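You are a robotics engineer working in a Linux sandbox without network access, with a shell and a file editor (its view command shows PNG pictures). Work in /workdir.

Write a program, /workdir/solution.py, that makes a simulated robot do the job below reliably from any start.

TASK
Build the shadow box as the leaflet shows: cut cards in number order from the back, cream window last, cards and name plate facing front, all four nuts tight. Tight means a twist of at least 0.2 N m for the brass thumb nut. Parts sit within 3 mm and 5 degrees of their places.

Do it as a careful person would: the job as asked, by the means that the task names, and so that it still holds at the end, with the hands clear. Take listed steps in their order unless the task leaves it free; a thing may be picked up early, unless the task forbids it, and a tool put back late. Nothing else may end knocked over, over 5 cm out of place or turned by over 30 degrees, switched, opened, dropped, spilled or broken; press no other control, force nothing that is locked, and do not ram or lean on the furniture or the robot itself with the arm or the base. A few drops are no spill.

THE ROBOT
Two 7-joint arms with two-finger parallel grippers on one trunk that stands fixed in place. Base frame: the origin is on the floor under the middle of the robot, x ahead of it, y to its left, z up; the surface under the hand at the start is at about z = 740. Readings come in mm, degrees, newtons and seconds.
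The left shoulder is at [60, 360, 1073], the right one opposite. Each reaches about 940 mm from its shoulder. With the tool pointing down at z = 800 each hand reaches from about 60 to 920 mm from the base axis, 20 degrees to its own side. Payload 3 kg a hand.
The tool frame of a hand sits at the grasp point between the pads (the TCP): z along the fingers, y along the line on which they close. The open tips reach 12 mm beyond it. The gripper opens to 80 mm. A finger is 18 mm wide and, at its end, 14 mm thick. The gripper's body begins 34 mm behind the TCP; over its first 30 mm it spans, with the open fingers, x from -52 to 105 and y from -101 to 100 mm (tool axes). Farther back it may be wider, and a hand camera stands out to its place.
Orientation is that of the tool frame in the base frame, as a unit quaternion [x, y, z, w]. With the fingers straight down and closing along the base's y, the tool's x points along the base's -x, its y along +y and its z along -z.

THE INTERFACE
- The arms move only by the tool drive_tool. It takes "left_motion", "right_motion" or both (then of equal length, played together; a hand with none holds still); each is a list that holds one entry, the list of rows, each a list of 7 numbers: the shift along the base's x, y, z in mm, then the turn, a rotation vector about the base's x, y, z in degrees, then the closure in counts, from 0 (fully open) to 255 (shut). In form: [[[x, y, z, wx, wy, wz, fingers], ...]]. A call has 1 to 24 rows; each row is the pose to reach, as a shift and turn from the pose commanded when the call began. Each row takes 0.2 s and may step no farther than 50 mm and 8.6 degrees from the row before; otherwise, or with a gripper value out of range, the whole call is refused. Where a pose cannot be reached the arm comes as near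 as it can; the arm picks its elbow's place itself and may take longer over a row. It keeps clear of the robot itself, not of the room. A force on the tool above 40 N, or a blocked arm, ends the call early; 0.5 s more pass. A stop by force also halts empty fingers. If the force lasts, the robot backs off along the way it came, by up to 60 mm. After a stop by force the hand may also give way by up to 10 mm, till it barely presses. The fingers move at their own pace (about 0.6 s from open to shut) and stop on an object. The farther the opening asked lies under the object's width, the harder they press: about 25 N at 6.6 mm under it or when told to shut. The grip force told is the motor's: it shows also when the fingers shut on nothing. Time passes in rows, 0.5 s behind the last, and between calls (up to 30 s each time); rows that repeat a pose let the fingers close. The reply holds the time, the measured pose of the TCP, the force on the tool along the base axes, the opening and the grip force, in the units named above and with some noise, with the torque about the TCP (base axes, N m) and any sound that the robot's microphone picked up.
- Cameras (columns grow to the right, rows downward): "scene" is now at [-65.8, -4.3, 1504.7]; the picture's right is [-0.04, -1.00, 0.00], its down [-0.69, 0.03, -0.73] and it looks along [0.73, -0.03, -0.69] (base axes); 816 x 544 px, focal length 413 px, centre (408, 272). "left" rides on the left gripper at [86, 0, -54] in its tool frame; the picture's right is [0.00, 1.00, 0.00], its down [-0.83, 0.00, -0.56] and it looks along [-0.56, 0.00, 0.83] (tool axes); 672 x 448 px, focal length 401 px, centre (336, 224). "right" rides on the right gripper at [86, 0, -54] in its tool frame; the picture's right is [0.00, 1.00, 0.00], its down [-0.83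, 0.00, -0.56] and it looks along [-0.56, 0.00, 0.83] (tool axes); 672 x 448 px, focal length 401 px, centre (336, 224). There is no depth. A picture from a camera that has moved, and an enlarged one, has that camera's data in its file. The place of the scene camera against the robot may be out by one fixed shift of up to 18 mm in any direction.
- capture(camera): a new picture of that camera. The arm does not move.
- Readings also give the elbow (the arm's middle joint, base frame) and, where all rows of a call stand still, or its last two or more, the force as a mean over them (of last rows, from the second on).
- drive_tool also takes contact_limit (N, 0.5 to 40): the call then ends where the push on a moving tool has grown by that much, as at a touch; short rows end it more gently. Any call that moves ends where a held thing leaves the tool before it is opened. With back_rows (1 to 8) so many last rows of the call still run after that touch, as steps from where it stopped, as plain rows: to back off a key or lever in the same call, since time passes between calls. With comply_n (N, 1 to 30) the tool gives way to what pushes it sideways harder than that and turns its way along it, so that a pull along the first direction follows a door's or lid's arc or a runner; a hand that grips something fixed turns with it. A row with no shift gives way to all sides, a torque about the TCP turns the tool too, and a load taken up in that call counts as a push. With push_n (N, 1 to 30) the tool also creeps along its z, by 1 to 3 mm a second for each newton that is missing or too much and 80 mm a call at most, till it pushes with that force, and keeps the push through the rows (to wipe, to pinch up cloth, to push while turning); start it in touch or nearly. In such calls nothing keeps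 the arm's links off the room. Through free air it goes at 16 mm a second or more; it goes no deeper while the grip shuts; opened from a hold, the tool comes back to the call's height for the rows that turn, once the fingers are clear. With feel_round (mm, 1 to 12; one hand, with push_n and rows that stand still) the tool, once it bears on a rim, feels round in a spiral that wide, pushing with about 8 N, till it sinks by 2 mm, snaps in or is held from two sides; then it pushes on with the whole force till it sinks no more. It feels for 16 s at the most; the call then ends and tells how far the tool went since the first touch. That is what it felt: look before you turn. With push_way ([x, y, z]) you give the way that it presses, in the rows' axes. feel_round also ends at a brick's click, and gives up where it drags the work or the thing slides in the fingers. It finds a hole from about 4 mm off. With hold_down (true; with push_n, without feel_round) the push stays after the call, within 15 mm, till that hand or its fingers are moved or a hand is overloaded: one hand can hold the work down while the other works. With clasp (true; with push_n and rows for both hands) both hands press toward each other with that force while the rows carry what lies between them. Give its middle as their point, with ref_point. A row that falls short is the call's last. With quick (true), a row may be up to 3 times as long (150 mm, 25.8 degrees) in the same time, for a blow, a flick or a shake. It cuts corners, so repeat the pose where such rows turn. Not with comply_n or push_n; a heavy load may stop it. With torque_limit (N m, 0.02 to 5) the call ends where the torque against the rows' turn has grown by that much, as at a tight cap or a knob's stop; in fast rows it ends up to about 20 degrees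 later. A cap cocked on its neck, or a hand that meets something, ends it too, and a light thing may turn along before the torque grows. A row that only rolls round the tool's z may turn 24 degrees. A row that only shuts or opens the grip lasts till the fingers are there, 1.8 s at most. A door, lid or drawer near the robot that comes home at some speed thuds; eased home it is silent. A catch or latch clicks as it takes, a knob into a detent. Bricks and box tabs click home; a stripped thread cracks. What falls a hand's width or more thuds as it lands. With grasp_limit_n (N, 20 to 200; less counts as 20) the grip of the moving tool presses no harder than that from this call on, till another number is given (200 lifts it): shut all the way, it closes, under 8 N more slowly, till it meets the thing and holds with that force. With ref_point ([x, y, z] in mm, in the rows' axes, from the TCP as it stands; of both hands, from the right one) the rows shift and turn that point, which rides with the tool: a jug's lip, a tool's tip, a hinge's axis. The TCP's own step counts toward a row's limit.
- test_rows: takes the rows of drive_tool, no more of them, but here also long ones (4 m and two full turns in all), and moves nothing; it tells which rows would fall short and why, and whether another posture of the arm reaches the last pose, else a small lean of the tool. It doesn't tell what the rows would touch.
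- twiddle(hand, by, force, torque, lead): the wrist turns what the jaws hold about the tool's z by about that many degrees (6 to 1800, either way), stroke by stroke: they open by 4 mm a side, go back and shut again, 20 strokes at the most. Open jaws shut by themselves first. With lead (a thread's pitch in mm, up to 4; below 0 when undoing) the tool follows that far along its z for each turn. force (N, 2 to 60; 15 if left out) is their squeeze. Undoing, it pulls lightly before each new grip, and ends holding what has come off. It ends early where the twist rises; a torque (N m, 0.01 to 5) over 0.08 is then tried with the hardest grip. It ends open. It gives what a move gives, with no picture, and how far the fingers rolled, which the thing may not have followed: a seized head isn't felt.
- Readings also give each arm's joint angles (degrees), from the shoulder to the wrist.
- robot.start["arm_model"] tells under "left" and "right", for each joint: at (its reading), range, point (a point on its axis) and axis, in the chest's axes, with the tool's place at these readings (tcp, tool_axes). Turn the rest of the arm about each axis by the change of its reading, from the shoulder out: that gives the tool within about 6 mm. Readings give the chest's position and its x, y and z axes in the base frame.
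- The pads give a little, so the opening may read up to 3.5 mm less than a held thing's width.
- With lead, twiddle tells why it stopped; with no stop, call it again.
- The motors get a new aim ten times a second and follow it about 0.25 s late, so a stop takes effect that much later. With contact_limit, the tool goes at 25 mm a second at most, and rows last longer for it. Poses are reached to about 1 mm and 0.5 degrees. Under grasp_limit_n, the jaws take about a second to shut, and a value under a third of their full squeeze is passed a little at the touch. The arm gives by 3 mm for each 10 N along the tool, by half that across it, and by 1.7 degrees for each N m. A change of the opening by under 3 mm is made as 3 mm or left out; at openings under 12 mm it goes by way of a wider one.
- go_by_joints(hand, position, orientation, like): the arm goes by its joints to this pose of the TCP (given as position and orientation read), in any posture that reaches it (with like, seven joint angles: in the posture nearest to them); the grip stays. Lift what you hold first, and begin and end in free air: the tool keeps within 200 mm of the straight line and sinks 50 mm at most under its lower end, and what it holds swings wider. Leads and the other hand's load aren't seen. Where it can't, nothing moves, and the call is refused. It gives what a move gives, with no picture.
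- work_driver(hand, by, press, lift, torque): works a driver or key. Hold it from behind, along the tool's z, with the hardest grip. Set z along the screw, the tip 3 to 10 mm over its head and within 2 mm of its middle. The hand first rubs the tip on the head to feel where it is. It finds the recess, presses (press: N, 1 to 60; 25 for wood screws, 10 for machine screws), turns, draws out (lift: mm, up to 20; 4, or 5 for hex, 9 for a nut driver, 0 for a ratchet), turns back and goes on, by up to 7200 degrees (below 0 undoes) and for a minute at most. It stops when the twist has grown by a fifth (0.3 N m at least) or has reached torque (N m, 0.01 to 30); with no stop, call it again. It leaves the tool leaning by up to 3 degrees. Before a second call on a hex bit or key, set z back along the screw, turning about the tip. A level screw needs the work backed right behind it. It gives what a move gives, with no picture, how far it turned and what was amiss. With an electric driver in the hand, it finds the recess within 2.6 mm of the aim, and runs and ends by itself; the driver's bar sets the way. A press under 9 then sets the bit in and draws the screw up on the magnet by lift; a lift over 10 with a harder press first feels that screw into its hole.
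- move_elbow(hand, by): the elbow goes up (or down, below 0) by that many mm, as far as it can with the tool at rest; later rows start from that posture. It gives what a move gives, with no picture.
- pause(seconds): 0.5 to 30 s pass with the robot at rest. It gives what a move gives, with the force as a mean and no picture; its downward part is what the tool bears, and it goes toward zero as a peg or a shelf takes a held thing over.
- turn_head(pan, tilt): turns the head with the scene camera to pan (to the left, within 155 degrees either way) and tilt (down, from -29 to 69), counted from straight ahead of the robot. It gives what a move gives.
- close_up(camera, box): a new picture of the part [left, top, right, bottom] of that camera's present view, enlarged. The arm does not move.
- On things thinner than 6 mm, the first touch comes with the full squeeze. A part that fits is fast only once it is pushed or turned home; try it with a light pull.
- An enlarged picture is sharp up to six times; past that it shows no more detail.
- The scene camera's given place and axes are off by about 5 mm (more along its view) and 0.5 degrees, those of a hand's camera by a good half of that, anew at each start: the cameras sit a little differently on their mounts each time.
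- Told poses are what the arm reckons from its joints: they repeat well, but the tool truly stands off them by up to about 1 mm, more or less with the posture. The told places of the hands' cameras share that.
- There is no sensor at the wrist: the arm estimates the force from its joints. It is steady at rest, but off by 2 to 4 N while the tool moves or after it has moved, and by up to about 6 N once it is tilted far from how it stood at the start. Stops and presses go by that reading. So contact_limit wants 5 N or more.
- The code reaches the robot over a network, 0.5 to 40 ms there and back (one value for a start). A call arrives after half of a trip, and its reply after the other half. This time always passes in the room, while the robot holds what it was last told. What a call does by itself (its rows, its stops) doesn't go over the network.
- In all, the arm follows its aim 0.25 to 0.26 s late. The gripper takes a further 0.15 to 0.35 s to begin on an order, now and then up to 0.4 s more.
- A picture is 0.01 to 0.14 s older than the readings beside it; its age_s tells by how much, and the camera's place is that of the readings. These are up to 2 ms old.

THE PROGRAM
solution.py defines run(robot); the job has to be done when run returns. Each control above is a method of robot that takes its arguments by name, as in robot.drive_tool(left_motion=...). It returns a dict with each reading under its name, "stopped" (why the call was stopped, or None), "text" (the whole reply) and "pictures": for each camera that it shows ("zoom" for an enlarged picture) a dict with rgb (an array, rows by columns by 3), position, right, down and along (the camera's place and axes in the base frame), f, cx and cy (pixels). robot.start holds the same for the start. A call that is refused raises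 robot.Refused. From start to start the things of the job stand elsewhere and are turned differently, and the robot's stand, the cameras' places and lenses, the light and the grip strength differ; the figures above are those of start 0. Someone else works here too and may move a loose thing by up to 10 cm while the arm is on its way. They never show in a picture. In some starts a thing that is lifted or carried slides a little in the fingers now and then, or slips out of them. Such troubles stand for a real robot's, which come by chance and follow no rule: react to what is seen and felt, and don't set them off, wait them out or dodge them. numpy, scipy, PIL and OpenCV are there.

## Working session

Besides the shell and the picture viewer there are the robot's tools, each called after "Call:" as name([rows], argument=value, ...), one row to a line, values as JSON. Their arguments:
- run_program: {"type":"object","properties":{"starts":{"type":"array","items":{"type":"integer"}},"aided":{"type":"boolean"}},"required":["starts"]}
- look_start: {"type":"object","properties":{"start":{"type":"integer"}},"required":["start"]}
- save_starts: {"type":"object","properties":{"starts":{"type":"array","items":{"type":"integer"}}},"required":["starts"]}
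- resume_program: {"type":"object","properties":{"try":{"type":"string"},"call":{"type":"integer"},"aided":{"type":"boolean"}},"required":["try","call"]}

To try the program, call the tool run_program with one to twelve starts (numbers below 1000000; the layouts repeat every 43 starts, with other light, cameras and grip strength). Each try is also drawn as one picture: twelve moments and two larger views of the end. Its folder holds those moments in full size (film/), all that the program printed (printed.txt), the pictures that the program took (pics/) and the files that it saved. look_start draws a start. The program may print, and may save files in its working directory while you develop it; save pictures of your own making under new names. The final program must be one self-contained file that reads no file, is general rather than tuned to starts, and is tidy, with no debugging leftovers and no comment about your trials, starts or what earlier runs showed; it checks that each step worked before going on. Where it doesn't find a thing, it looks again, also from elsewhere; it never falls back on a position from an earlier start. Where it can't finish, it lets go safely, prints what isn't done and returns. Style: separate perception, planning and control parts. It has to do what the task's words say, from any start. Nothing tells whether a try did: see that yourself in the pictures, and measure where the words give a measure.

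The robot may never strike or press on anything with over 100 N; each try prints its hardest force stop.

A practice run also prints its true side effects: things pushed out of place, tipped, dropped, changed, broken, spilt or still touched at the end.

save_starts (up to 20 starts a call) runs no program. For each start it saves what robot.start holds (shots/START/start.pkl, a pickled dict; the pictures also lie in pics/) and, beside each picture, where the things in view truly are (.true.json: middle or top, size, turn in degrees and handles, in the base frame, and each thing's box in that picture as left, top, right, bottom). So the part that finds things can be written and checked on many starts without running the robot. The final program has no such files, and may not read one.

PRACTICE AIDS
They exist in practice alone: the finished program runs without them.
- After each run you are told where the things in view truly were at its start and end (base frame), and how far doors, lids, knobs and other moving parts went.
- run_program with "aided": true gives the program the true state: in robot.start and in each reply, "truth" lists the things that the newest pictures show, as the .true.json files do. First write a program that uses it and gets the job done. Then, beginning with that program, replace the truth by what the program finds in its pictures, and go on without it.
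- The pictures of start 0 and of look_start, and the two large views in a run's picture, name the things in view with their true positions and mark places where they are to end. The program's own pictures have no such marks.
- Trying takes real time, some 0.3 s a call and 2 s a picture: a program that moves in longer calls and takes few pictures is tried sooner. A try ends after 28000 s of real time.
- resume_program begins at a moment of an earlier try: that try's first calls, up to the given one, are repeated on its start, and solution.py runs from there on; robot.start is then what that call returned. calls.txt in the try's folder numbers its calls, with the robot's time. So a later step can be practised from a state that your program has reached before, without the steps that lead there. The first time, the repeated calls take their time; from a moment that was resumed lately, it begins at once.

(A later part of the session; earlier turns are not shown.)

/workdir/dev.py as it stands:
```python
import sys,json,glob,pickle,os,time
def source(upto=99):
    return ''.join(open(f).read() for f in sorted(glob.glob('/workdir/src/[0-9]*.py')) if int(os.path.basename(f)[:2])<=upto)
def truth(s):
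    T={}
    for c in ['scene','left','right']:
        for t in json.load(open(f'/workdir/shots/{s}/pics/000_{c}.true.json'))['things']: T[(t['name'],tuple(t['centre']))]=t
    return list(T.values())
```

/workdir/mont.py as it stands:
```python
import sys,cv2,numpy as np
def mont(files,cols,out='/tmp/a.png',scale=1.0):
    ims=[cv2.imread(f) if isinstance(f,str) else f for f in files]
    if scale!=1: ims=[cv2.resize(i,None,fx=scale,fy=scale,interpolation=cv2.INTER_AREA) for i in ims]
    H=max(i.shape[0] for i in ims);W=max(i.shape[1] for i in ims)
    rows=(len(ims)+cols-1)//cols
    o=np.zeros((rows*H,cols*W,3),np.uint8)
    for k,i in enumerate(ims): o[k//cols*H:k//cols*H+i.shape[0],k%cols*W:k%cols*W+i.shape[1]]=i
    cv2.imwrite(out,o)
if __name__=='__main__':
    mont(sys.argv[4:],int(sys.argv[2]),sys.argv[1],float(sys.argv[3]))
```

```bash
cd /workdir; cat src/70_control.py; cat src/50_bench.py
```

```text
# ======================================================================================
# Control: moving the arms and the fingers
# ======================================================================================

ROW_LIMIT = 24
FAST, SLOW = 42.0, 15.0
ROLL_STEP = 23.0
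LOW_ELBOW, HIGH_ELBOW = 40.0, 280.0
REST_POSTURE = [-10.0, -31.0, -14.0, 160.0, -9.0, 51.0, -17.0]
FULL_OPENING = 80.0
SHUT = 255


class Setback(Exception):
    """Something went wrong that a new attempt may mend."""


class Hand(Body):
    """An arm's newest readings, and the pose (`aim`) and closure it was last told."""

    def __init__(self, name, start):
        super().__init__(Shape(), np.eye(4))
        self.name = name
        self.outward = 1.0 if name == "left" else -1.0
        self.shoulder = start["chest position"] + np.dot(start["arm_model"][name]["point"][0],
                                                         start["chest axes"])
        self.roll_range = start["arm_model"][name]["range"][-1]
        self.closure = 0
        self.read(start)
        self.aim = self.pose

    def read(self, reply):
        if f"{self.name}_position" not in reply:
            return
        self.pose = twist(*reply[f"{self.name}_position"])
        self.pose[:3, :3] = Rotation.from_quat(reply[f"{self.name}_orientation"]).as_matrix()
        self.opening = reply[f"{self.name}_gripper_width"]
        self.squeeze = reply[f"{self.name}_gripper_force"]
        self.force = np.array(reply[f"{self.name}_ft_force"])
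        self.elbow = np.array(reply[f"{self.name}_elbow"])
        self.joints = np.array(reply[f"{self.name}_joint angles"])
        self.roll = self.joints[-1]

    def blocks(self):
        """Boxes round the gripper and the forearm."""
        shape = gripper_shape(self.opening)
        way = apply(self.pose, (0, 0, -WRIST_BACK)) - self.elbow
        forearm = twist(*self.elbow)
        forearm[:3, :3] = Rotation.align_vectors([way], [(1, 0, 0)])[0].as_matrix()
        shape.include(Shape().solid((0, norm(way)), (-75, 75), (-75, 75)), inv(self.pose) @ forearm)
        return [(self.pose @ frame, bounds) for frame, bounds in shape.blocks]


class Arms:
    def __init__(self, robot):
        self.robot = robot
        self.hands = self.left, self.right = [Hand(name, robot.start) for name in ("left", "right")]

    def call(self, control, **arguments):
        try:
            reply = getattr(self.robot, control)(**arguments)
        except self.robot.Refused as refusal:
            raise Setback(f"{control} was refused: {refusal}") from refusal
        for hand in self.hands:
            hand.read(reply)
        return reply

    def follow(self, paths, lag=5.0, **options):
        """Drives hands along equally long lists of poses; gives why it stopped, or None.

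        A hand may end `lag` mm off its aim.
        """
        for first in range(0, max(map(len, paths.values())), ROW_LIMIT):
            motions = {}
            for hand, path in paths.items():
                rows = [[*map(float, pose[:3, 3] - hand.aim[:3, 3]),
                         *map(float, untwist(pose @ inv(hand.aim))[3:]), hand.closure]
                        for pose in path[first:first + ROW_LIMIT]]
                motions[f"{hand.name}_motion"] = [rows]
            stopped = self.call("drive_tool", **motions, **options)["stopped"]
            for hand, path in paths.items():
                hand.aim = path[:first + ROW_LIMIT][-1]
                distance, angle = gap(hand.aim, hand.pose)
                if distance > lag or angle > lag / 2:
                    stopped = stopped or f"the {hand.name} hand fell short"
            if stopped:
                for hand in paths:
                    hand.aim = hand.pose
                return stopped
        return None

    def move(self, hand, *poses, step=FAST):
        """A move through free air, by way of the given poses."""
        path, start = [], hand.aim
        for pose in poses:
            if max(gap(start, pose)) > 0.01:
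                path += between(start, pose, step) + [pose]
            start = pose
        stopped = self.follow({hand: path or [start]})
        if stopped:
            raise Setback(stopped)

    def move_both(self, poses, step=FAST, **options):
        count = max(len(between(hand.aim, pose, step)) for hand, pose in poses.items())
        stopped = self.follow({hand: between(hand.aim, pose, count=count) + [pose]
                               for hand, pose in poses.items()}, **options)
        if stopped:
            raise Setback(stopped)

    def travel(self, hand, height, *poses):
        """Up to `height`, across to above the first pose, and on through the poses."""
        self.move(hand, raised(hand.aim, height), raised(poses[0], height), *poses)
        hand.aim = between(hand.aim, hand.pose, count=2)[0]

    def feel(self, hand, poses, force):
        """A slow move down that ends at a lasting touch; gives the height that is left."""
        path = [pose for a, b in zip([hand.aim] + poses, poses) for pose in between(a, b, 5.0)]
        free, height = hand.force[2], np.inf
        while path and self.follow({hand: path}, contact_limit=force):
            if hand.force[2] - free > 0.6 * force or hand.pose[2, 3] > height - 1:
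                break
            height = hand.pose[2, 3]
            path = [pose for pose in path if pose[2, 3] < height - 0.5]
        return hand.pose[2, 3] - poses[-1][2, 3]

    def feel_round(self, hand):
        """Presses down lightly in a small spiral, so that a part that has caught slips on."""
        still = [[[0, 0, 0, 0, 0, 0, hand.closure]] * 2]
        self.call("drive_tool", **{f"{hand.name}_motion": still}, push_n=10, push_way=[0, 0, -1],
                  feel_round=2)
        hand.aim = hand.pose

    def set_elbow(self, hand, height):
        """Swings the elbow toward that height over the wrist."""
        rise = apply(hand.pose, (0, 0, -WRIST_BACK))[2] + height - hand.elbow[2]
        if abs(rise) > 20:
            self.call("move_elbow", hand=hand.name, by=float(rise))
            hand.aim = hand.pose

    def unwind(self, hand):
        """Brings a parked arm whose joints have drifted back to its posture of rest."""
        if np.abs(hand.joints - REST_POSTURE).max() < 35:
            return
        try:
            self.call("go_by_joints", hand=hand.name, position=hand.aim[:3, 3].tolist(),
                      orientation=Rotation.from_matrix(hand.aim[:3, :3]).as_quat().tolist(),
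                      like=REST_POSTURE)
        except Setback:
            self.set_elbow(hand, HIGH_ELBOW)
        hand.aim = hand.pose

    def roll(self, hand, angle, closures=None):
        """Turns the hand clockwise about its own axis, with the closures in turn, row by row."""
        count = max(1, math.ceil(abs(angle) / ROLL_STEP))
        closures = itertools.cycle(closures or [hand.closure])
        rows = [[0, 0, 0, *map(float, hand.aim[:3, 2] * angle * (i + 1) / count), next(closures)]
                for i in range(count)]
        stopped = self.call("drive_tool", **{f"{hand.name}_motion": [rows]})["stopped"]
        hand.aim = hand.pose if stopped else hand.aim @ twist(yaw=angle)

    def cinch(self, hand, opening):
        """A long stroke in which the turning fingers keep shutting on a nut.

        At each touch they press harder than in a steady grip, and so turn it a little further.
        """
        self.roll(hand, hand.roll_range[0] + 25 - hand.roll)
        self.set_opening(hand, opening)
        self.roll(hand, 12 * ROLL_STEP, [SHUT, hand.closure])
        self.grip({hand: opening})

    def twiddle(self, hand, angle, opening):
        """Runs a nut down and leaves the fingers open; gives the turn made and why it stopped."""
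        reply = self.call("twiddle", hand=hand.name, by=min(angle, 1800), lead=THREAD_PITCH,
                          torque=SEATED_TWIST)
        hand.aim = hand.pose
        self.set_opening(hand, opening)
        return abs(reply["fingers rolled"]), reply["stopped"]

    def set_opening(self, hand, opening):
        """The fingers go to this opening during the next move."""
        hand.closure = int(round(SHUT * (1 - opening / FULL_OPENING)))

    def grip(self, openings):
        """Opens or shuts the fingers, and waits until they are at rest."""
        for hand, opening in openings.items():
            self.set_opening(hand, opening)
        before = None
        for _ in range(4):
            self.follow({hand: [hand.aim] for hand in openings})
            now = np.array([hand.opening for hand in openings])
            if before is not None and np.abs(now - before).max() < 0.5:
                return
            before = now


# ======================================================================================
# Perception, part 3: the cameras, and what is known about the bench
# ======================================================================================

# How far a thing may be from where it is expected: x, y, z, roll, pitch, yaw.
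ON_TABLE = (3.0, 3.0, 0.1, 0.02, 0.02, 2.0)
ANYWHERE = (30.0, 30.0, 0.05, 0.02, 0.02, 3.0)
SEATED = (0.6, 0.6, 0.4, 0.25, 0.25, 0.4)
LEANING = (0.3, 0.6, 0.1, 0.04, 2.0, 0.1)
ON_PEG = (1.2, 1.2, 0.5, 0.2, 0.2, 0.01)
JUST_PLACED = (0.6, 0.6, 1.5, 0.4, 0.4, 0.4)
ROUGHLY = (3.0, 3.0, 3.0, 2.0, 2.0, 2.0)

SEEN, WELL_SEEN, CLEARLY_SEEN = 0.5, 0.65, 0.92


def on_table(pose):
    return twist(pose[0, 3], pose[1, 3], TABLE_Z, yaw=heading(pose))


class Thing(Body):
    """A body in a holder (the table, a fixture or a hand), within `play` of its `seat` there."""

    def __init__(self, name, shape, holder, seat, play):
        super().__init__(shape, None)
        self.name = name
        self.store = holder, seat, play
        self.lost = False
        self.put(holder, seat, play)

    def put(self, holder, seat, play):
        self.holder, self.seat, self.play = holder, seat, play
        self.relative = seat
        self.predict()

    def predict(self):
        self.expect(self.holder.pose @ self.seat, self.play)
        self.pose = self.holder.pose @ self.relative

    def lose(self, near):
        """Notes that the thing has left its holder, somewhere near that pose."""
        self.lost = True
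        self.put(TABLE, inv(TABLE.pose) @ near, self.play)

    def keep(self):
        """Takes the present pose as the newest measurement."""
        if self.play is ON_TABLE:
            self.put(TABLE, inv(TABLE.pose) @ on_table(self.pose), self.play)
        self.relative = inv(self.holder.pose) @ self.pose


class Cameras:
    """Takes pictures, and holds each camera's correction to its told pose."""

    def __init__(self, arms):
        self.arms = arms
        self.mounts = {hand.name: Body(None, np.eye(4), (4, 4, 4, 0.4, 0.4, 0.4))
                       for hand in arms.hands}
        self.mounts["scene"] = Body(None, np.eye(4), (15, 15, 15, 0.6, 0.6, 0.6))
        self.wide = None
        self.on_hand = {}

    def _view(self, picture, camera):
        return View(picture, self.mounts[camera], (0.4, 0.4, 0.4, 0.04, 0.04, 0.04),
                    [block for hand in self.arms.hands for block in hand.blocks()])

    def _capture(self, camera):
        return self._view(self.arms.call("capture", camera=camera)["pictures"][camera], camera)

    def overview(self, pan, tilt):
        self.arms.call("turn_head", pan=pan, tilt=tilt)
        self.arms.call("pause", seconds=0.5)
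        self.wide = self._capture("scene")
        return self.wide

    def capture(self, hand):
        """A hand camera's picture, with the camera's place reckoned from that of the fingers."""
        view = self._capture(hand.name)
        on_hand = self.on_hand.setdefault(hand, inv(hand.pose) @ view.told)
        view.told[:3, 3] += hand.pose[:3, 3] - (view.told @ inv(on_hand))[:3, 3]
        return view

    def sight_pads(self, hand, views):
        """Pairs the views, set in the tool frame, with the open pads, and lines the camera up."""
        pads = Body(pads_shape(), np.eye(4))
        views = [copy.copy(view) for view in views]
        for view in views:
            view.told, view.sway, view.blocks = self.on_hand[hand], Body(None, np.eye(4)), []
        seen = Body(pads.shape, pads.pose)
        snap(views, seen, (9, 7, 9, 0, 0, 0), 0.8)
        view.mount.pose = inv(view.told) @ inv(seen.pose) @ view.pose
        return [(view, pads) for view in views]

    def zoom(self, points, margin=4.0):
        """The head camera's picture of just these points."""
        size = np.array(self.wide.image.shape[1::-1], float)
        pixels = self.wide.project(points)
        low, high = pixels.min(axis=0) - margin, pixels.max(axis=0) + margin
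        extent = size * np.clip(((high - low) / size).max(), 1 / 6, 1)
        corner = np.clip((low + high - extent) / 2, 0, size - extent)
        box = [int(round(value)) for value in (*corner, *(corner + extent))]
        reply = self.arms.call("close_up", camera="scene", box=box)
        return self._view(reply["pictures"]["zoom"], "scene")


class Bench:
    """The three fixtures and the parts, each with its holder."""

    def __init__(self):
        self.base = Thing("base", base_shape(), TABLE, np.eye(4), ON_TABLE)
        self.rack = Thing("rack", rack_shape(), TABLE, np.eye(4), ON_TABLE)
        self.tray = Thing("tray", tray_shape(), TABLE, np.eye(4), ON_TABLE)
        self.fixtures = [self.base, self.rack, self.tray]
        self.sides = [Thing("left side", side_shape(), self.rack, RACK_SIDE, SEATED),
                      Thing("right side", side_shape(), self.tray, TRAY_SIDE, SEATED)]
        self.cards = [Thing(name, card_shape(tab), self.rack, slot, LEANING)
                      for (name, tab, _), slot in zip(CARDS, RACK_SLOTS)]
        self.name_plate = Thing("name plate", name_shape(), self.tray, TRAY_NAME, LEANING)
        self.top_plate = Thing("top plate", plate_shape(), self.tray, TRAY_PLATE, SEATED)
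        self.nuts = [Thing(f"nut {i + 1}", nut_shape(), self.tray, seat, ON_PEG)
                     for i, seat in enumerate(TRAY_NUTS)]
        self.parts = self.sides + self.cards + [self.name_plate, self.top_plate] + self.nuts
        self.things = self.fixtures + self.parts

    def predict(self):
        for thing in self.things:
            thing.predict()

    def place(self, fixture, pose):
        fixture.put(TABLE, inv(TABLE.pose) @ pose, ON_TABLE)
        self.predict()

    def load(self, fixture):
        return [part for part in self.parts if part.holder is fixture]

    def others(self, part):
        return [thing for thing in self.things if thing is not part]

    def assembly(self, fixture, leaning=True):
        """A fixture with its load as one body, and all the other things."""
        shape = Shape().include(fixture.shape, np.eye(4))
        load = [part for part in self.load(fixture) if leaning or part.play != LEANING]
        for part in load:
            shape.include(part.shape, part.relative)
        others = [thing for thing in self.things if thing is not fixture and thing not in load]
        return Body(shape, fixture.pose, ON_TABLE), others

    def outline(self, *things):
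        return np.vstack([apply(thing.pose, thing.shape.points) for thing in things])

    def track(self, fixture, views, reach=9.0, turn=3.0):
        """Looks for a fixture within `reach` mm and `turn` degrees; gives how well it fits."""
        self.predict()
        body, others = self.assembly(fixture, leaning=False)
        reaches = (2, 1.2, 0.7, 0.5)
        share, = fit(views, [body], others, (), reaches)
        if share < CLEARLY_SEEN:
            moved = Body(body.shape, fixture.pose)
            for step in (6.0, 1.5):
                if reach > 2 * step:
                    snap(views, moved, (reach, reach, 0, 0, 0, turn), step, others)
                    reach, turn = 1.5 * step, 0.5 * step
            if fit(views, [moved.expect(moved.pose, ON_TABLE)], others, (), reaches)[0] > share:
                body = moved
        share, = fit(views, [body], others, [view.sway for view in views], reaches[1:])
        if share >= SEEN:
            self.place(fixture, on_table(body.pose))
        return share

    def measure(self, things, views, mounts=(), known=()):
        """Refines the things' poses together; gives how well each one fits."""
        self.predict()
        unknowns = [view.sway for view in views] + list(mounts)
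        for _ in range(3):
            shares = fit(views, things, self.things, unknowns, known=known)
            moved = [self._second_look(thing, views, share) for thing, share in zip(things, shares)
                     if share < CLEARLY_SEEN and thing in self.parts]
            if not any(moved):
                break
        for thing, share in zip(things, shares):
            if share >= SEEN:
                thing.keep()
        self.predict()
        return shares

    def _second_look(self, part, views, share):
        """Searches all of a part's play for a clearly better pose; tells if it found one."""
        other, scene = Body(part.shape, part.expected), self.others(part)
        snap(views, other, [3 * play if play >= 1 else 0 for play in part.play], 1.0, scene)
        better, = fit(views, [other.expect(other.pose, part.play)], scene, (), (1.5, 0.9, 0.6, 0.5))
        if better > share + 0.04:
            part.pose = other.pose
        return part.pose is other.pose

    def search(self, part, views, spot, seat, entry):
        """Looks for a part where it was kept, on its way into its seat, and loose round a spot.

        Gives how well it fits in the best of these places.
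        """
        part.put(*part.store)
        best = self.measure([part] + self.fixtures, views)[0]
        body = Body(part.shape, self.base.pose @ seat @ twist(z=entry / 2))
        snap(views, body, (1, 1, entry / 2, 0, 0, 0), 1.0, self.others(part))
        body.expect(body.pose, ROUGHLY)
        best = self._adopt(part, views, body, self.base, JUST_PLACED, best)
        return best if best >= CLEARLY_SEEN else self.search_loose(part, views, spot, best)

    def search_loose(self, part, views, spot, best):
        """Looks round a spot for a place where the part fits better than `best`; gives its fit."""
        for body in self._guesses(part, views, spot):
            apart = min(gap(body.pose, other.pose)[0] for other in self.parts if other is not part)
            if apart > 15 and gap(body.pose, upright(body.pose))[1] < 30:
                best = self._adopt(part, views, body, TABLE, part.store[2], best)
        return best

    def _guesses(self, part, views, spot):
        """Rough poses for a side that still stands, a plate with its knob up, or a nut."""
        others = self.others(part)
        taken = [nut.pose[:3, 3] for nut in self.nuts if nut is not part]
        if part in self.sides:
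            middle = ColourVolume(views, IVORY, spot, others).find_wall((75, 12, SIDE_HEIGHT / 2))
            for yaw in (0, 180):
                body = Body(part.shape, middle @ twist(yaw=yaw) @ twist(0, -SIDE_MIDDLE, -62))
                snap(views, body, (6, 6, 12, 3.5, 3.5, 3.5), 3.0, others)
                yield body.expect(body.pose, ROUGHLY)
        elif part is self.top_plate:
            knob = Body(knob_shape(), twist(*spot[:2], TABLE_Z + 20))
            snap(views, knob, (130, 130, 18, 0, 0, 0), 2.0, (), taken)
            body = Body(part.shape, knob.pose)
            snap(views, body, (5, 5, 5, 15, 15, 45), 5.0, others)
            snap(views, body, (4, 4, 4, 2, 2, 2), 2.0, others)
            yield body.expect(body.pose, ROUGHLY)
        elif part in self.nuts:
            for level in (TRAY_NUTS[0][2, 3], MAT_TOP, BOX_NUTS[0][2, 3]):
                body = Body(part.shape, twist(*spot[:2], TABLE_Z + level))
                snap(views, body, (150, 150, 0, 0, 0, 0), 1.5, (), taken)
                yield body.expect(body.pose, ON_PEG)

    def _adopt(self, part, views, body, holder, play, best):
        """Refines a rough pose, and puts the part there if it fits clearly better than `best`."""
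        share, = fit(views, [body], self.others(part))
        if share < max(WELL_SEEN, best + 0.04):
            return best
        part.put(holder, inv(holder.pose) @ body.pose, play)
        return share

    def discover(self, cameras, wide):
        """Finds the fixtures and sorts out the cards, in the head camera's own frame.

        Gives an enlarged view of each fixture, or None if one of them is not found.
        """
        table = TableMap(wide)
        self.place(self.tray, table.find("tray", range(-40, 41, 4)))
        self.place(self.base, table.find("base", range(-90, 90, 4)))
        self.place(self.rack, table.find("rack", range(-40, 41, 4)))
        views = [cameras.zoom(self.outline(fixture, *self.load(fixture)), 10)
                 for fixture in self.fixtures]
        rough = (4, 4, 15, 0.5, 0.5, 2)
        for fixture, view in zip(self.fixtures, views):
            starts = [fixture.pose]
            if fixture is self.base:
                starts.append(fixture.pose @ twist(-16, yaw=180))
            found = []
            for start in starts:
                self.place(fixture, start)
                body, others = self.assembly(fixture)
                snap([view], body, (21, 21, 18, 0, 0, 6), 3.0, others)
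                body.expect(body.pose, rough)
                share, = fit([view], [body], others, reaches=(4, 2.5, 1.5, 0.8))
                found.append((share, body.pose))
            share, pose = max(found, key=lambda entry: entry[0])
            if share < SEEN:
                return None
            self.place(fixture, pose)
        slots = identify_cards(views[1:], self.rack, table.balance)
        for card, slot in zip(self.cards, slots):
            card.store = self.rack, RACK_SLOTS[slot], LEANING
            card.put(*card.store)
        return views

    def calibrate(self, head_views, hand_views, pads):
        """Fits the cameras' mounts and the fixtures together; gives the worst view's fit."""
        bodies = [self.assembly(fixture)[0] for fixture in self.fixtures]
        for body in bodies:
            body.expected, body.slack = on_table(body.pose), np.array(ANYWHERE)
        fit(head_views, bodies, (), [head_views[0].mount])
        layout = Shape()
        for body in bodies:
            layout.include(body.shape, inv(bodies[0].pose) @ body.pose)
        for view in hand_views:
            seen = Body(layout, bodies[0].pose)
            snap([view], seen, (39, 39, 6, 0, 0, 0), 3.0)
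            seen.expect(seen.pose, (3, 3, 3, 0.6, 0.6, 0.6))
            fit([view], [seen], reaches=(3, 2, 1.2, 0.8))
            view.sway.pose = inv(view.told) @ bodies[0].pose @ inv(seen.pose) @ view.told
        views = head_views + hand_views
        mounts = list({id(view.mount): view.mount for view in views}.values())
        fit(views, bodies, (), mounts + [view.sway for view in hand_views],
            (2, 1.5, 1, 0.7, 0.5), pads)
        for fixture, body in zip(self.fixtures, bodies):
            self.place(fixture, on_table(body.pose))
        self.measure(self.things, views, mounts, pads)
        return min(matched_share([Outline(view, thing, self.things).search(1.0)
                                  for thing in self.things]) for view in views)
```

```bash
cd /workdir; cat src/00_head.py src/10_geometry.py src/20_parts.py; cat build.py; ls runs | tail -20; ls runs/050_start201229; cat runs/050_start201229/printed.txt; ls runs/050_start201229/pics | sed -n 1,400p | grep png | tr '\n' ' ' | cut -c1-3000
```

```text
"""Builds the paper-cut shadow box with two arms."""

import copy
import functools
import itertools
import math
from dataclasses import dataclass

import cv2
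import numpy as np
from numpy.linalg import inv, norm
from scipy.ndimage import gaussian_filter1d, map_coordinates
from scipy.optimize import linear_sum_assignment
from scipy.spatial.transform import Rotation

# ======================================================================================
# Geometry: poses are 4 x 4 matrices, lengths are mm and angles are degrees
# ======================================================================================


def twist(x=0.0, y=0.0, z=0.0, roll=0.0, pitch=0.0, yaw=0.0):
    """The pose made of a shift and a rotation vector."""
    pose = np.eye(4)
    pose[:3, :3] = Rotation.from_rotvec([roll, pitch, yaw], degrees=True).as_matrix()
    pose[:3, 3] = x, y, z
    return pose


def untwist(pose):
    """The shift and the rotation vector of a pose."""
    return np.r_[pose[:3, 3], Rotation.from_matrix(pose[:3, :3]).as_rotvec(degrees=True)]


def apply(pose, points):
    return np.asarray(points, float) @ pose[:3, :3].T + pose[:3, 3]


def shifted(pose, x=0.0, y=0.0, z=0.0):
    """The pose moved along the robot's axes."""
    return twist(x, y, z) @ pose


def raised(pose, height):
    """The pose lifted to at least that height."""
    return shifted(pose, z=max(0.0, height - pose[2, 3]))


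def heading(pose):
    return math.degrees(math.atan2(pose[1, 0], pose[0, 0]))


def upright(pose):
    """The pose with its place and heading, but without its tilt."""
    return twist(*pose[:3, 3], yaw=heading(pose))


def gap(a, b):
    """Distance and angle between two poses."""
    step = untwist(inv(a) @ b)
    return norm(step[:3]), norm(step[3:])


def between(a, b, step=None, count=None):
    """Poses on the straight way from `a` to `b`, `step` mm apart; a degree counts as 6 mm."""
    distance, angle = gap(a, b)
    count = count or max(1, math.ceil(max(distance, 6 * angle) / step))
    whole = untwist(inv(a) @ b)
    return [a @ twist(*whole * (i + 1) / count) for i in range(count)]


def unit(vectors):
    return vectors / np.maximum(norm(vectors, axis=-1, keepdims=True), 1e-9)


class Shape:
    """Sample points on the edges of a thing, and the solid blocks that hide what is behind."""

    def __init__(self, spacing=3.0):
        self.spacing = spacing
        self.points = np.zeros((0, 3))
        self.tangents = np.zeros((0, 3))
        self.bulges = np.zeros(0)
        self.faces = np.zeros((0, 2, 3))
        self.blocks = []

    def _add(self, points, tangents, bulge=0.0, faces=0.0):
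        self.points = np.vstack([self.points, points])
        self.tangents = np.vstack([self.tangents, np.broadcast_to(tangents, points.shape)])
        self.bulges = np.r_[self.bulges, np.broadcast_to(bulge, len(points))]
        self.faces = np.vstack([self.faces, np.broadcast_to(faces, (len(points), 2, 3))])
        return self

    def line(self, a, b, bulge=0.0, faces=0.0):
        a, b = np.array(a, float), np.array(b, float)
        count = max(1, round(norm(b - a) / self.spacing))
        along = (np.arange(count) + 0.5) / count
        return self._add(a + along[:, None] * (b - a), unit(b - a), bulge, faces)

    def rim(self, a, b, outward, thickness):
        """A stretch of a thin sheet's rim in the y-z plane; it shows only as an outline."""
        for side in (-1, 1):
            x = side * thickness / 2
            self.line((x, *a), (x, *b), faces=[(side, 0, 0), (0, *outward)])
        return self

    def path(self, *corners):
        for a, b in zip(corners, corners[1:]):
            self.line(a, b)
        return self

    def rectangle(self, xs, ys, z):
        (x0, x1), (y0, y1) = xs, ys
        return self.path((x0, y0, z), (x1, y0, z), (x1, y1, z), (x0, y1, z), (x0, y0, z))

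    def ring(self, x, y, z, radius, count=16, underside=False):
        """A level circle; the rim of an underside shows only as an outline."""
        angle = np.arange(count) * 2 * np.pi / count
        cos, sin, zero = np.cos(angle), np.sin(angle), np.zeros(count)
        outward, down = np.c_[cos, sin, zero], np.c_[zero, zero, zero - 1]
        return self._add(outward * radius + (x, y, z), np.c_[-sin, cos, zero],
                         faces=np.stack([outward, down], axis=1) * underside)

    def post(self, x, y, zs, radius):
        """The two outlines of an upright cylinder, which depend on the point of view."""
        for bulge in (radius, -radius):
            self.line((x, y, zs[0]), (x, y, zs[1]), bulge)
        return self

    def solid(self, xs, ys, zs):
        self.blocks.append((np.eye(4), np.array([xs, ys, zs], float).T))
        return self

    def slab(self, xs, ys, zs):
        """A solid block with its top and upright edges."""
        for x, y in itertools.product(xs, ys):
            self.line((x, y, zs[0]), (x, y, zs[1]))
        return self.rectangle(xs, ys, zs[1]).solid(xs, ys, zs)

    def include(self, other, pose):
        self.blocks += [(pose @ frame, bounds) for frame, bounds in other.blocks]
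        turn = pose[:3, :3].T
        return self._add(apply(pose, other.points), other.tangents @ turn, other.bulges,
                         other.faces @ turn)


class Body:
    """A pose being estimated: `expected` is the guess and `slack` its spread in six axes."""

    def __init__(self, shape, pose, slack=None):
        self.shape = shape
        self.pose = self.expected = pose
        self.slack = None if slack is None else np.array(slack, float)

    def expect(self, pose, slack):
        self.pose = self.expected = pose
        self.slack = np.array(slack, float)
        return self

    def blocks(self):
        return [(self.pose @ frame, bounds) for frame, bounds in self.shape.blocks]


# ======================================================================================
# The kit: each shape has x to the back, y to the left and its origin at the bottom
# ======================================================================================

TABLE_Z = 740.0
TABLE = Body(Shape(), twist(z=TABLE_Z))
MAT_TOP = 2.1

RODS = [(62.0, 87.0), (62.0, -87.0), (-62.0, 87.0), (-62.0, -87.0)]
BASE_TOP = 22.0
ROD_TOP = 149.0
SIDE_HEIGHT = 112.0
SIDE_MIDDLE = -3.0
GROOVES = [55.0 - 11.0 * k for k in range(11)]
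CARD_THICKNESS = 1.5
CARD_FACES = (-CARD_THICKNESS / 2, CARD_THICKNESS / 2)
CARD_EDGE = 77.0
CARD_SHOULDER = 98.5
CARD_HEIGHT = 110.6
NAME_HEIGHT = 22.0
PLATE_THICKNESS = 5.0
KNOB_TOP = 28.3
NUT_HEIGHT = 12.0
NUT_RADIUS = 12.9
RACK_TOP = 26.0
POCKET = twist(-1.5, -115.0, 12.0)

# The cards from the back: name, place of the numbered tab, and colour.
CARDS = [("blue card 1", 52, (70, 115, 165)), ("yellow card 2", 0, (170, 140, 35)),
         ("purple card 3", -52, (100, 70, 145)), ("teal card 4", 26, (25, 100, 105)),
         ("beige card 5", -26, (165, 150, 120)), ("brown card 6", 52, (70, 42, 28)),
         ("red card 7", 0, (150, 40, 35)), ("white card 8", -52, (175, 170, 165)),
         ("pink card 9", 26, (165, 85, 120)), ("green card 10", -26, (50, 115, 45)),
         ("cream window", None, (170, 160, 140))]
CARD_NAMES = [name for name, _, _ in CARDS]

# Where the parts are kept in the rack and in the tray.
RACK_SLOTS = [twist(-119.9 + 23.63 * i, 0.0, 12.0, pitch=1.8) for i in range(len(CARDS))]
RACK_SIDE = POCKET @ twist(y=-SIDE_MIDDLE)
TRAY_SIDE = twist(-48.0, -134.0, 18.0, yaw=180)
TRAY_PLATE = twist(z=30.0)
TRAY_NAME = twist(-153.5, 0.0, 18.3)
TRAY_NUTS = [twist(-103.8, y, 18.3) for y in (66.0, 20.0, -26.0, -72.0)]

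# Where they go on the base.
BOX_SIDES = [twist(0.0, 87.0, BASE_TOP), twist(0.0, -87.0, BASE_TOP, yaw=180)]
BOX_CARDS = [twist(x, 0.0, BASE_TOP) for x in GROOVES]
BOX_NAME = twist(-84.0, 0.0, 14.7)
BOX_PLATE = twist(z=BASE_TOP + SIDE_HEIGHT)
BOX_NUTS = [twist(x, y, BASE_TOP + SIDE_HEIGHT + PLATE_THICKNESS) for x, y in RODS]


def pads_shape():
    """The black pads of the fully open fingers, in the tool frame."""
    shape = Shape(0.8)
    for side in (1, -1):
        shape.path((9, side * 40.3, 9.3), (9, side * 49.3, 9.3), (9, side * 49.5, -4.9),
                   (-4, side * 49, -5))
    return shape


def gripper_shape(opening):
    """Boxes round the fingers, palm, wrist and camera, in the tool frame."""
    shape = Shape().solid((-28, 28), (-104, 104), (-105, -34))
    shape.solid((-50, 50), (-50, 50), (-280, -100)).solid((25, 110), (-20, 20), (-100, -30))
    for ys in ((opening / 2, opening / 2 + 18), (-opening / 2 - 18, -opening / 2)):
        shape.solid((-10, 10), ys, (-40, 12))
    return shape


def board_shape(xs, ys, top):
    return Shape(5).slab(xs, ys, (MAT_TOP, top)).rectangle(xs, ys, MAT_TOP)


def base_shape():
    shape = board_shape((-96, 80), (-103, 103), BASE_TOP)
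    for x, y in RODS:
        shape.post(x, y, (BASE_TOP + 2, ROD_TOP - 1), 3).ring(x, y, ROD_TOP, 2, 8)
    return shape.include(Shape(3).rectangle((-87, -81), (-37, 37), BASE_TOP), np.eye(4))


def side_shape():
    top = SIDE_HEIGHT
    shape = Shape(3).solid((-75, 75), (-9, 9), (0, top)).solid((-75, 75), (-15, 0), (0, top - 8))
    shape.path((-59, -15, top), (-75, -15, top), (-75, 9, top), (75, 9, top), (75, -15, top),
               (59, -15, top))
    shape.path((-75, -15, 0), (-75, 9, 0), (75, 9, 0), (75, -15, 0))
    for x, y in itertools.product((-75, 75), (-15, 9)):
        shape.line((x, y, 0), (x, y, top))
    for x in (-62, 62):
        shape.ring(x, 0, top, 3.5)
    for x in GROOVES:
        shape.path((x - 4, -15, top), (x - 4, -9, top), (x + 4, -9, top), (x + 4, -15, top))
    return shape


def crest_shape(tab):
    """The top edge of a card, with its tab."""
    shape, low, high = Shape(2), CARD_SHOULDER, CARD_HEIGHT
    if tab is None:
        return shape.rim((-CARD_EDGE, high), (CARD_EDGE, high), (0, 1), CARD_THICKNESS)
    shape.rim((tab - 8, high), (tab + 8, high), (0, 1), CARD_THICKNESS)
    for side in (-1, 1):
        y = tab + 11 * side
        shape.rim((y, low), (side * CARD_EDGE, low), (0, 1), CARD_THICKNESS)
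        shape.rim((y, low + 1), (y, high - 2), (side, 0), CARD_THICKNESS)
    return shape.solid(CARD_FACES, (tab - 11, tab + 11), (low - 1, high))


def card_shape(tab):
    shape = crest_shape(tab)
    height = CARD_HEIGHT if tab is None else CARD_SHOULDER
    for side in (-1, 1):
        shape.rim((side * CARD_EDGE, 0), (side * CARD_EDGE, height), (side, 0), CARD_THICKNESS)
    shape.rim((-CARD_EDGE, 0), (CARD_EDGE, 0), (0, -1), CARD_THICKNESS)
    return shape.solid(CARD_FACES, (-CARD_EDGE, CARD_EDGE), (0, height))


def name_shape():
    xs, top = (-1.6, 1.6), NAME_HEIGHT
    shape = Shape(2).solid(xs, (-35, 35), (0, top)).rectangle(xs, (-35, 35), top)
    for x in xs:
        shape.path((x, -35, top), (x, -35, 2), (x, -33, 0), (x, 33, 0), (x, 35, 2), (x, 35, top))
    return shape


def knob_shape():
    shape = Shape(6).ring(0, 0, KNOB_TOP, 9, 32).ring(0, 0, KNOB_TOP - 2, 11, 32)
    shape.post(0, 0, (16, 26), 11)
    return shape.solid((-7.5, 7.5), (-7.5, 7.5), (PLATE_THICKNESS, KNOB_TOP))


def plate_shape():
    shape = knob_shape()
    for z in (0, PLATE_THICKNESS):
        shape.rectangle((-75, 75), (-96, 96), z)
    for x, y in RODS:
        shape.ring(x, y, PLATE_THICKNESS, 3.5, 12)
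    return shape


def nut_shape():
    shape = Shape(1.5).ring(0, 0, NUT_HEIGHT, 12.2, 32).ring(0, 0, NUT_HEIGHT, 3.3, 12)
    shape.ring(0, 0, 3.7, NUT_RADIUS, 32, underside=True).post(0, 0, (4, 11), NUT_RADIUS)
    return shape.solid((-8, 8), (-8, 8), (3, NUT_HEIGHT))


def rack_shape():
    shape = board_shape((-133, 130), (-137, 93.5), RACK_TOP)
    slots = Shape(12)
    for slot, wall in itertools.product(RACK_SLOTS, (-1.2, 1.2)):
        slots.line((slot[0, 3] + wall, -75, RACK_TOP), (slot[0, 3] + wall, 75, RACK_TOP))
    return shape.include(slots, np.eye(4)).rectangle((-77.4, 74.5), (-127.5, -102), RACK_TOP)


def tray_shape():
    shape = board_shape((-180, 84), (-153, 109), 18)
    for y in (-50, 50):
        shape.rectangle((-70, 70), (y - 4.8, y + 4.8), 30)
    for x, y in [seat[:2, 3] for seat in TRAY_NUTS] + [(-62, 87)]:
        shape.post(x, y, (19, 27), 2)
    shape.slab((-160, -146), (-41, 41), (18, 26))
    return shape.solid((-129, 33), (-149, -113), (18, 30))


"""python3 build.py [script]: writes solution.py; with a script, a development build."""
import sys
from dev import source
text=source()
if len(sys.argv)>1:
    text+='\n'+open('/workdir/harness.py').read()+'\n'+open(sys.argv[1]).read()
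open('/workdir/solution.py','w').write(text)
compile(text,'solution.py','exec')
048_start158
048_start165
049_start130
049_start151
049_start158
049_start165
049_start172
049_start179
050_start201229
050_start40
050_start41
050_start42
050_start594419
050_start769762
051_start130
051_start151
052_start0
052_start130
052_start151
052_start165
calls.txt
film
film.png
pics
printed.txt
solution.py
Trying again: the nut 3 is not in its place.
The shadow box is built.
000_left.png 000_right.png 000_scene.png 008_scene.png 009_zoom.png 010_zoom.png 011_zoom.png 014_left.png 016_left.png 019_left.png 021_left.png 026_right.png 029_right.png 031_right.png 034_right.png 037_zoom.png 040_left.png 041_right.png 051_zoom.png 057_zoom.png 058_left.png 069_zoom.png 070_left.png 079_zoom.png 080_left.png 084_zoom.png 085_right.png 096_zoom.png 097_right.png 106_zoom.png 107_right.png 111_zoom.png 112_left.png 122_zoom.png 123_left.png 131_zoom.png 132_left.png 134_zoom.png 135_left.png 145_zoom.png 146_left.png 154_zoom.png 155_left.png 158_zoom.png 159_left.png 169_zoom.png 170_left.png 178_zoom.png 179_left.png 181_zoom.png 182_left.png 192_zoom.png 193_left.png 201_zoom.png 202_left.png 204_zoom.png 205_left.png 215_zoom.png 216_left.png 224_zoom.png 225_left.png 227_zoom.png 228_left.png 238_zoom.png 239_left.png 247_zoom.png 248_left.png 250_zoom.png 251_left.png 260_zoom.png 261_left.png 269_zoom.png 270_left.png 272_zoom.png 273_left.png 283_zoom.png 284_left.png 292_zoom.png 293_left.png 295_zoom.png 296_left.png 305_zoom.png 306_left.png 314_zoom.png 315_left.png 317_zoom.png 318_left.png 328_zoom.png 329_left.png 336_zoom.png 337_left.png 339_zoom.png 340_left.png 350_zoom.png 351_left.png 358_zoom.png 359_left.png 363_zoom.png 364_right.png 376_zoom.png 377_right.png 385_zoom.png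 386_right.png 390_zoom.png 391_right.png 400_zoom.png 401_right.png 409_zoom.png 410_right.png 412_zoom.png 413_right.png 422_zoom.png 423_right.png 452_zoom.png 453_right.png 455_zoom.png 456_right.png 465_zoom.png 466_right.png 495_zoom.png 496_right.png 498_zoom.png 499_right.png 504_zoom.png 506_right.png 508_right.png 510_right.png 513_zoom.png 514_right.png 523_zoom.png 524_right.png 551_zoom.png 552_right.png 555_zoom.png 556_right.png 565_zoom.png 566_right.png 593_zoom.png 594_right.png 595_zoom.png 597_zoom.png 598_zoom.png 
```

```bash
cd /workdir; python3 mont.py /tmp/m1.png 2 1.0 runs/050_start201229/pics/498_zoom.png runs/050_start201229/pics/499_right.png runs/050_start201229/pics/513_zoom.png runs/050_start201229/pics/514_right.png; sed -n 494,516p runs/050_start201229/calls.txt | cut -c1-200; cat off.py
```

```text
494 1175.6 s drive_tool
495 1177.3 s drive_tool
496 1178.0 s drive_tool
497 1178.7 s drive_tool
498 1180.2 s drive_tool
499 1180.2 s close_up
500 1180.2 s capture
501 1184.8 s drive_tool
502 1184.8 s close_up
503 1184.8 s capture
504 1186.3 s drive_tool
505 1187.8 s drive_tool
506 1188.9 s drive_tool
507 1189.6 s drive_tool
508 1190.3 s drive_tool
509 1192.4 s drive_tool
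510 1193.9 s drive_tool
511 1196.7 s drive_tool
512 1196.7 s close_up
513 1196.7 s capture
514 1198.4 s drive_tool
515 1199.3 s drive_tool
516 1200.5 s drive_tool
"""offline helpers: load a saved view with its state"""
import pickle,cv2,numpy as np
from dev import source
exec(source()); exec(open('/workdir/harness.py').read())
class Fake:
    Refused=Exception
    start=pickle.load(open('/workdir/shots/26/start.pkl','rb'))
def builder(s=26):
    f=Fake(); f.start=pickle.load(open(f'/workdir/shots/{s}/start.pkl','rb')); return Builder(f)
def loadview(b,path,setstate=True):
    d=pickle.load(open(path,'rb'))
    if setstate: restore(b,d['state'])
    pic=dict(d['picture']); pic['rgb']=cv2.imdecode(pic['rgb'],1)
    v=View(pic,b.cameras.mounts[d['camera']],(0.4,0.4,0.4,0.04,0.04,0.04),d['blocks']); v.tag=path.split('/')[-1][:-4]
    if d['camera']!='scene':
        h=getattr(b.arms,d['camera']); v.hand=h
        v.told[:3,3]+=d['state']['hands'][h.name][2][:3,3]-(v.told@inv(b.cameras.on_hand.setdefault(h,inv(d['state']['hands'][h.name][2])@v.told)))[:3,3]
    return v
```

View /tmp/m1.png

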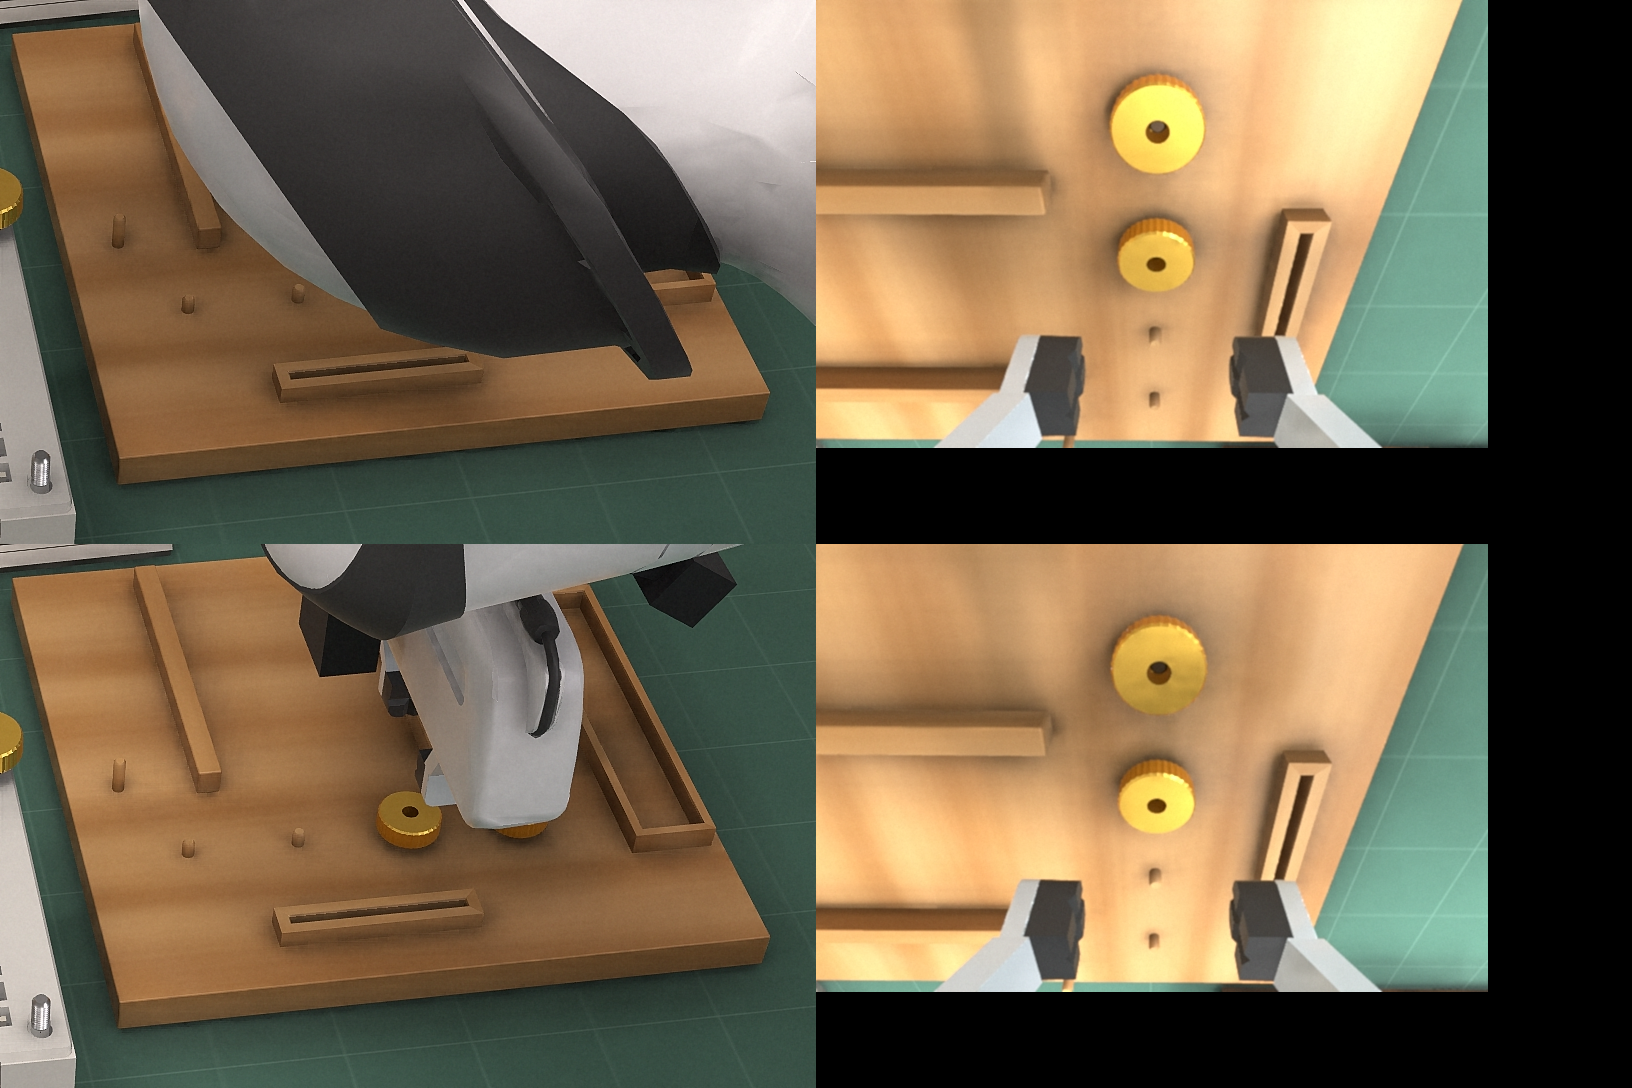

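```bash
cd /workdir; grep -l "not home" runs/*/printed.txt; for f in $(grep -l "not home" runs/04*/printed.txt); do echo == $f; grep -B6 -A14 "not home" $f | cut -c1-220; done; cat harness.py | head -80
```

```text
runs/030_start18/printed.txt
runs/030_start4/printed.txt
runs/037_start33/printed.txt
runs/046_start100/printed.txt
runs/049_start151/printed.txt
runs/050_start769762/printed.txt
== runs/046_start100/printed.txt
Trying again: the nut 1 is not home.
Trying again: the nut 1 is not in its place.
The shadow box is built.
== runs/049_start151/printed.txt
[186 t=326] track base () ['0185_scene', '0186_right'] 0.82 [501.96  10.29   0.1 ] moved [-0.08 -0.03 -0.01] 0.5s
[186 t=326] measure ['0185_scene', '0186_right'] sway [0.04 0.03 0.67] [ 0.13 -0.34 -0.02]
       top plate 0.82 [-0.51  0.47  1.52 -0.36  1.22 -0.3 ]
       base 0.94 [ 0.14 -0.02  0.    0.    0.   -0.01]
       left side 0.98 [ 0.31 -0.01 -0.08 -0.   -0.08  0.01]
       right side 0.98 [-0.12 -0.08 -0.04 -0.07  0.01 -0.  ]
Trying again: the top plate is not home.
[186 t=326] SETBACK the top plate is not home
[192 t=331] track base () ['0191_scene', '0192_right'] 0.91 [502.08  10.42   0.1 ] moved [-0.02  0.15  0.01] 0.5s
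[192 t=331] measure ['0191_scene', '0192_right'] sway [-0.03 -0.02  0.64] [-0.21 -0.36  0.11]
       top plate 0.9 [0.12 0.07 0.13 0.33 0.   0.23]
       base 0.91 [ 0.07 -0.12  0.    0.    0.   -0.03]
[194 t=334] feel limit 8 left -0.1 force [ 1.6  0.1 -0.3] at [501.8  10.9 899.8]
[197 t=336] grip [(21.8, 21.3)]
[202 t=341] track base () ['0201_scene', '0202_right'] 0.98 [502.01  10.41   0.1 ] moved [-0.14  0.11  0.03] 0.3s
[202 t=341] measure ['0201_scene', '0202_right'] sway [-0.   -0.06  0.21] [ 0.08 -0.36  0.15]
       top plate 0.93 [ 0.09 -0.05 -0.16 -0.24  0.59 -0.24]
       base 0.93 [ 0.08  0.05  0.    0.    0.   -0.01]
       left side 0.99 [ 0.05  0.08  0.04 -0.03  0.04  0.02]
       right side 0.99 [-0.06  0.01  0.08  0.05 -0.01  0.03]
[204 t=343] feel limit 7 left -0.5 force [ 1.8  0.3 -3. ] at [502.8  10.2 908. ]
[205 t=344] feel limit 10.0 left 2.6 force [ 1.9 -2.1  3.1] at [502.7  10.4 901.1]
# ---- development harness ----
import pickle, time, os, sys, json, traceback
np.set_printoptions(suppress=True, linewidth=200, precision=2)
def support(views, body, scene=(), tolerance=0.5):
    """The share of a body's visible samples on edges of the pictures, as it stands."""
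    outlines = [Outline(view, body, scene).search(2 * tolerance) for view in views]
    return matched_share(outlines)


class Proxy:
    def __init__(s, robot, count=0):
        s.r=robot; s.start=robot.start; s.Refused=robot.Refused; s.count=count; s.last=robot.start; s.verbose=False
    drop=None
    def dropping(s,k):
        """practice only: lets go of the held thing after s.drop[1] mm of carrying"""
        hand,left,width=s.drop; key=hand+'_motion'
        if key not in k or k[key][0][0][6]!=255: return None
        rows=[list(x) for x in k[key][0]]; at=np.zeros(3)
        for i,row in enumerate(rows):
            left-=norm(row[:3]-at); at=np.array(row[:3])
            if left<=0: break
        else: s.drop=hand,left,width; return None
        s.drop=None; rows=rows[:i+3]
        for row in rows[max(0,i-1):]: row[6]=max(0,int(255*(1-(width+9)/80)))
        s.r.drive_tool(**{key:[rows]}); r=s.r.drive_tool(**{key:[[[0,0,0,0,0,0,255]]]}); s.count+=1
        r=dict(r); r['stopped']='the held thing left the tool (practice)'; return r
    def __getattr__(s, name):
        def call(**k):
            r=s.dropping(k) if name=='drive_tool' and s.drop else None
            if r is None: r=getattr(s.r,name)(**k)
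            s.count+=1
            if 'left_position' in r: s.last=r
            for h in ('left','right'):
                q=r.get(h+'_joint angles')
                if q and name in('drive_tool','move_elbow') and (h+'_motion' in k or k.get('hand')==h) and (name=='move_elbow' or q[6]>110 or q[6]<-200 or q[5]<12 or abs(q[4])>150): log('POSTURE',name,h,q,r[h+'_elbow'],r[h+'_position'])
            if r.get('stopped'): log('STOPPED',name,r['stopped'][:110],r.get('left_position'),r.get('right_position'))
            extra=[l for l in r['text'].split('\n') if not any(w in l for w in ('_position','orientation','_ft_','moment','gripper','chest','head pan','mean force','joint','elbow','time:'))]
            if name not in('capture','close_up') and (extra and (s.verbose or any(w in r['text'].lower() for w in ('sound','thud','reach','click','crack')) or name!='drive_tool')): log(name,extra)
            return r
        return call
P=None; VIEWS=[0]
def log(*a): print(f"[{P.count} t={P.last['time']:.0f}]" if P else '',*a,flush=True)
def draw(view,bodies,scene=(),k=1.0):
    im=cv2.resize(view.image.astype(np.uint8)[:,:,::-1].copy(),None,fx=k,fy=k,interpolation=cv2.INTER_CUBIC)
    for b in bodies:
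        o=Outline(view,b,list(bodies)+list(scene)).search(1.0)
        for p,m in zip(o.pixels,o.matched()):
            cv2.circle(im,tuple((((p+.5)*k-.5)*16).astype(int)),14,(0,255,0) if m else (0,0,255),-1,cv2.LINE_AA,4)
    return im
def wrap_all():
    os.makedirs('v',exist_ok=True); os.makedirs('o',exist_ok=True)
    _v=Cameras._view
    def view(self,picture,camera):
        v=_v(self,picture,camera); v.tag=f'{P.count:04d}_{camera}'
        pickle.dump(dict(picture={k:(x if k!='rgb' else cv2.imencode('.png',x)[1]) for k,x in picture.items()},camera=camera,blocks=v.blocks,state=state(B)),open(f'v/{v.tag}.pkl','wb'))
        return v
    Cameras._view=view
    _t=Bench.track
    def track(self,fixture,views,*a):
        before=fixture.pose; t=time.time(); r=_t(self,fixture,views,*a)
        log('track',fixture.name,a,[v.tag for v in views],round(r,2),untwist(fixture.pose)[[0,1,5]],'moved',untwist(inv(before)@fixture.pose)[[0,1,5]],f'{time.time()-t:.1f}s')
        if r<0.7:
            b,o=self.assembly(fixture)
            for v in views: cv2.imwrite(f'o/{v.tag}_t.jpg',draw(v,[b],o))
        return r
    Bench.track=track
    _m=Bench.measure
    def measure(self,things,views,*a,**k):
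        self.predict(); before=[t.pose for t in things]; r=_m(self,things,views,*a,**k)
        log('measure',[v.tag for v in views],'sway',*[untwist(v.sway.pose)[:3] for v in views[:2]])
        for t,b,x in zip(things,before,r): print('      ',t.name,round(x,2),untwist(inv(b)@t.pose))
        for v in views: cv2.imwrite(f'o/{v.tag}_m.jpg',draw(v,things,self.things))
        return r
    Bench.measure=measure
    _c=Bench.calibrate
    def calibrate(self,a,b,c):
        t=time.time(); r=_c(self,a,b,c); print('      pads',[round(support([v],x),2) for v,x in c],'sways',*[untwist(v.sway.pose)[:3] for v in b]); log('calibrate',r,f'{time.time()-t:.1f}s')
        for c,m in B.cameras.mounts.items(): print('      ',c,untwist(m.pose))
        for f in self.fixtures: print('      ',f.name,untwist(f.pose))
        print('      ',[c.name.split()[0] for c in sorted(self.cards,key=lambda c:c.seat[0,3])])
```

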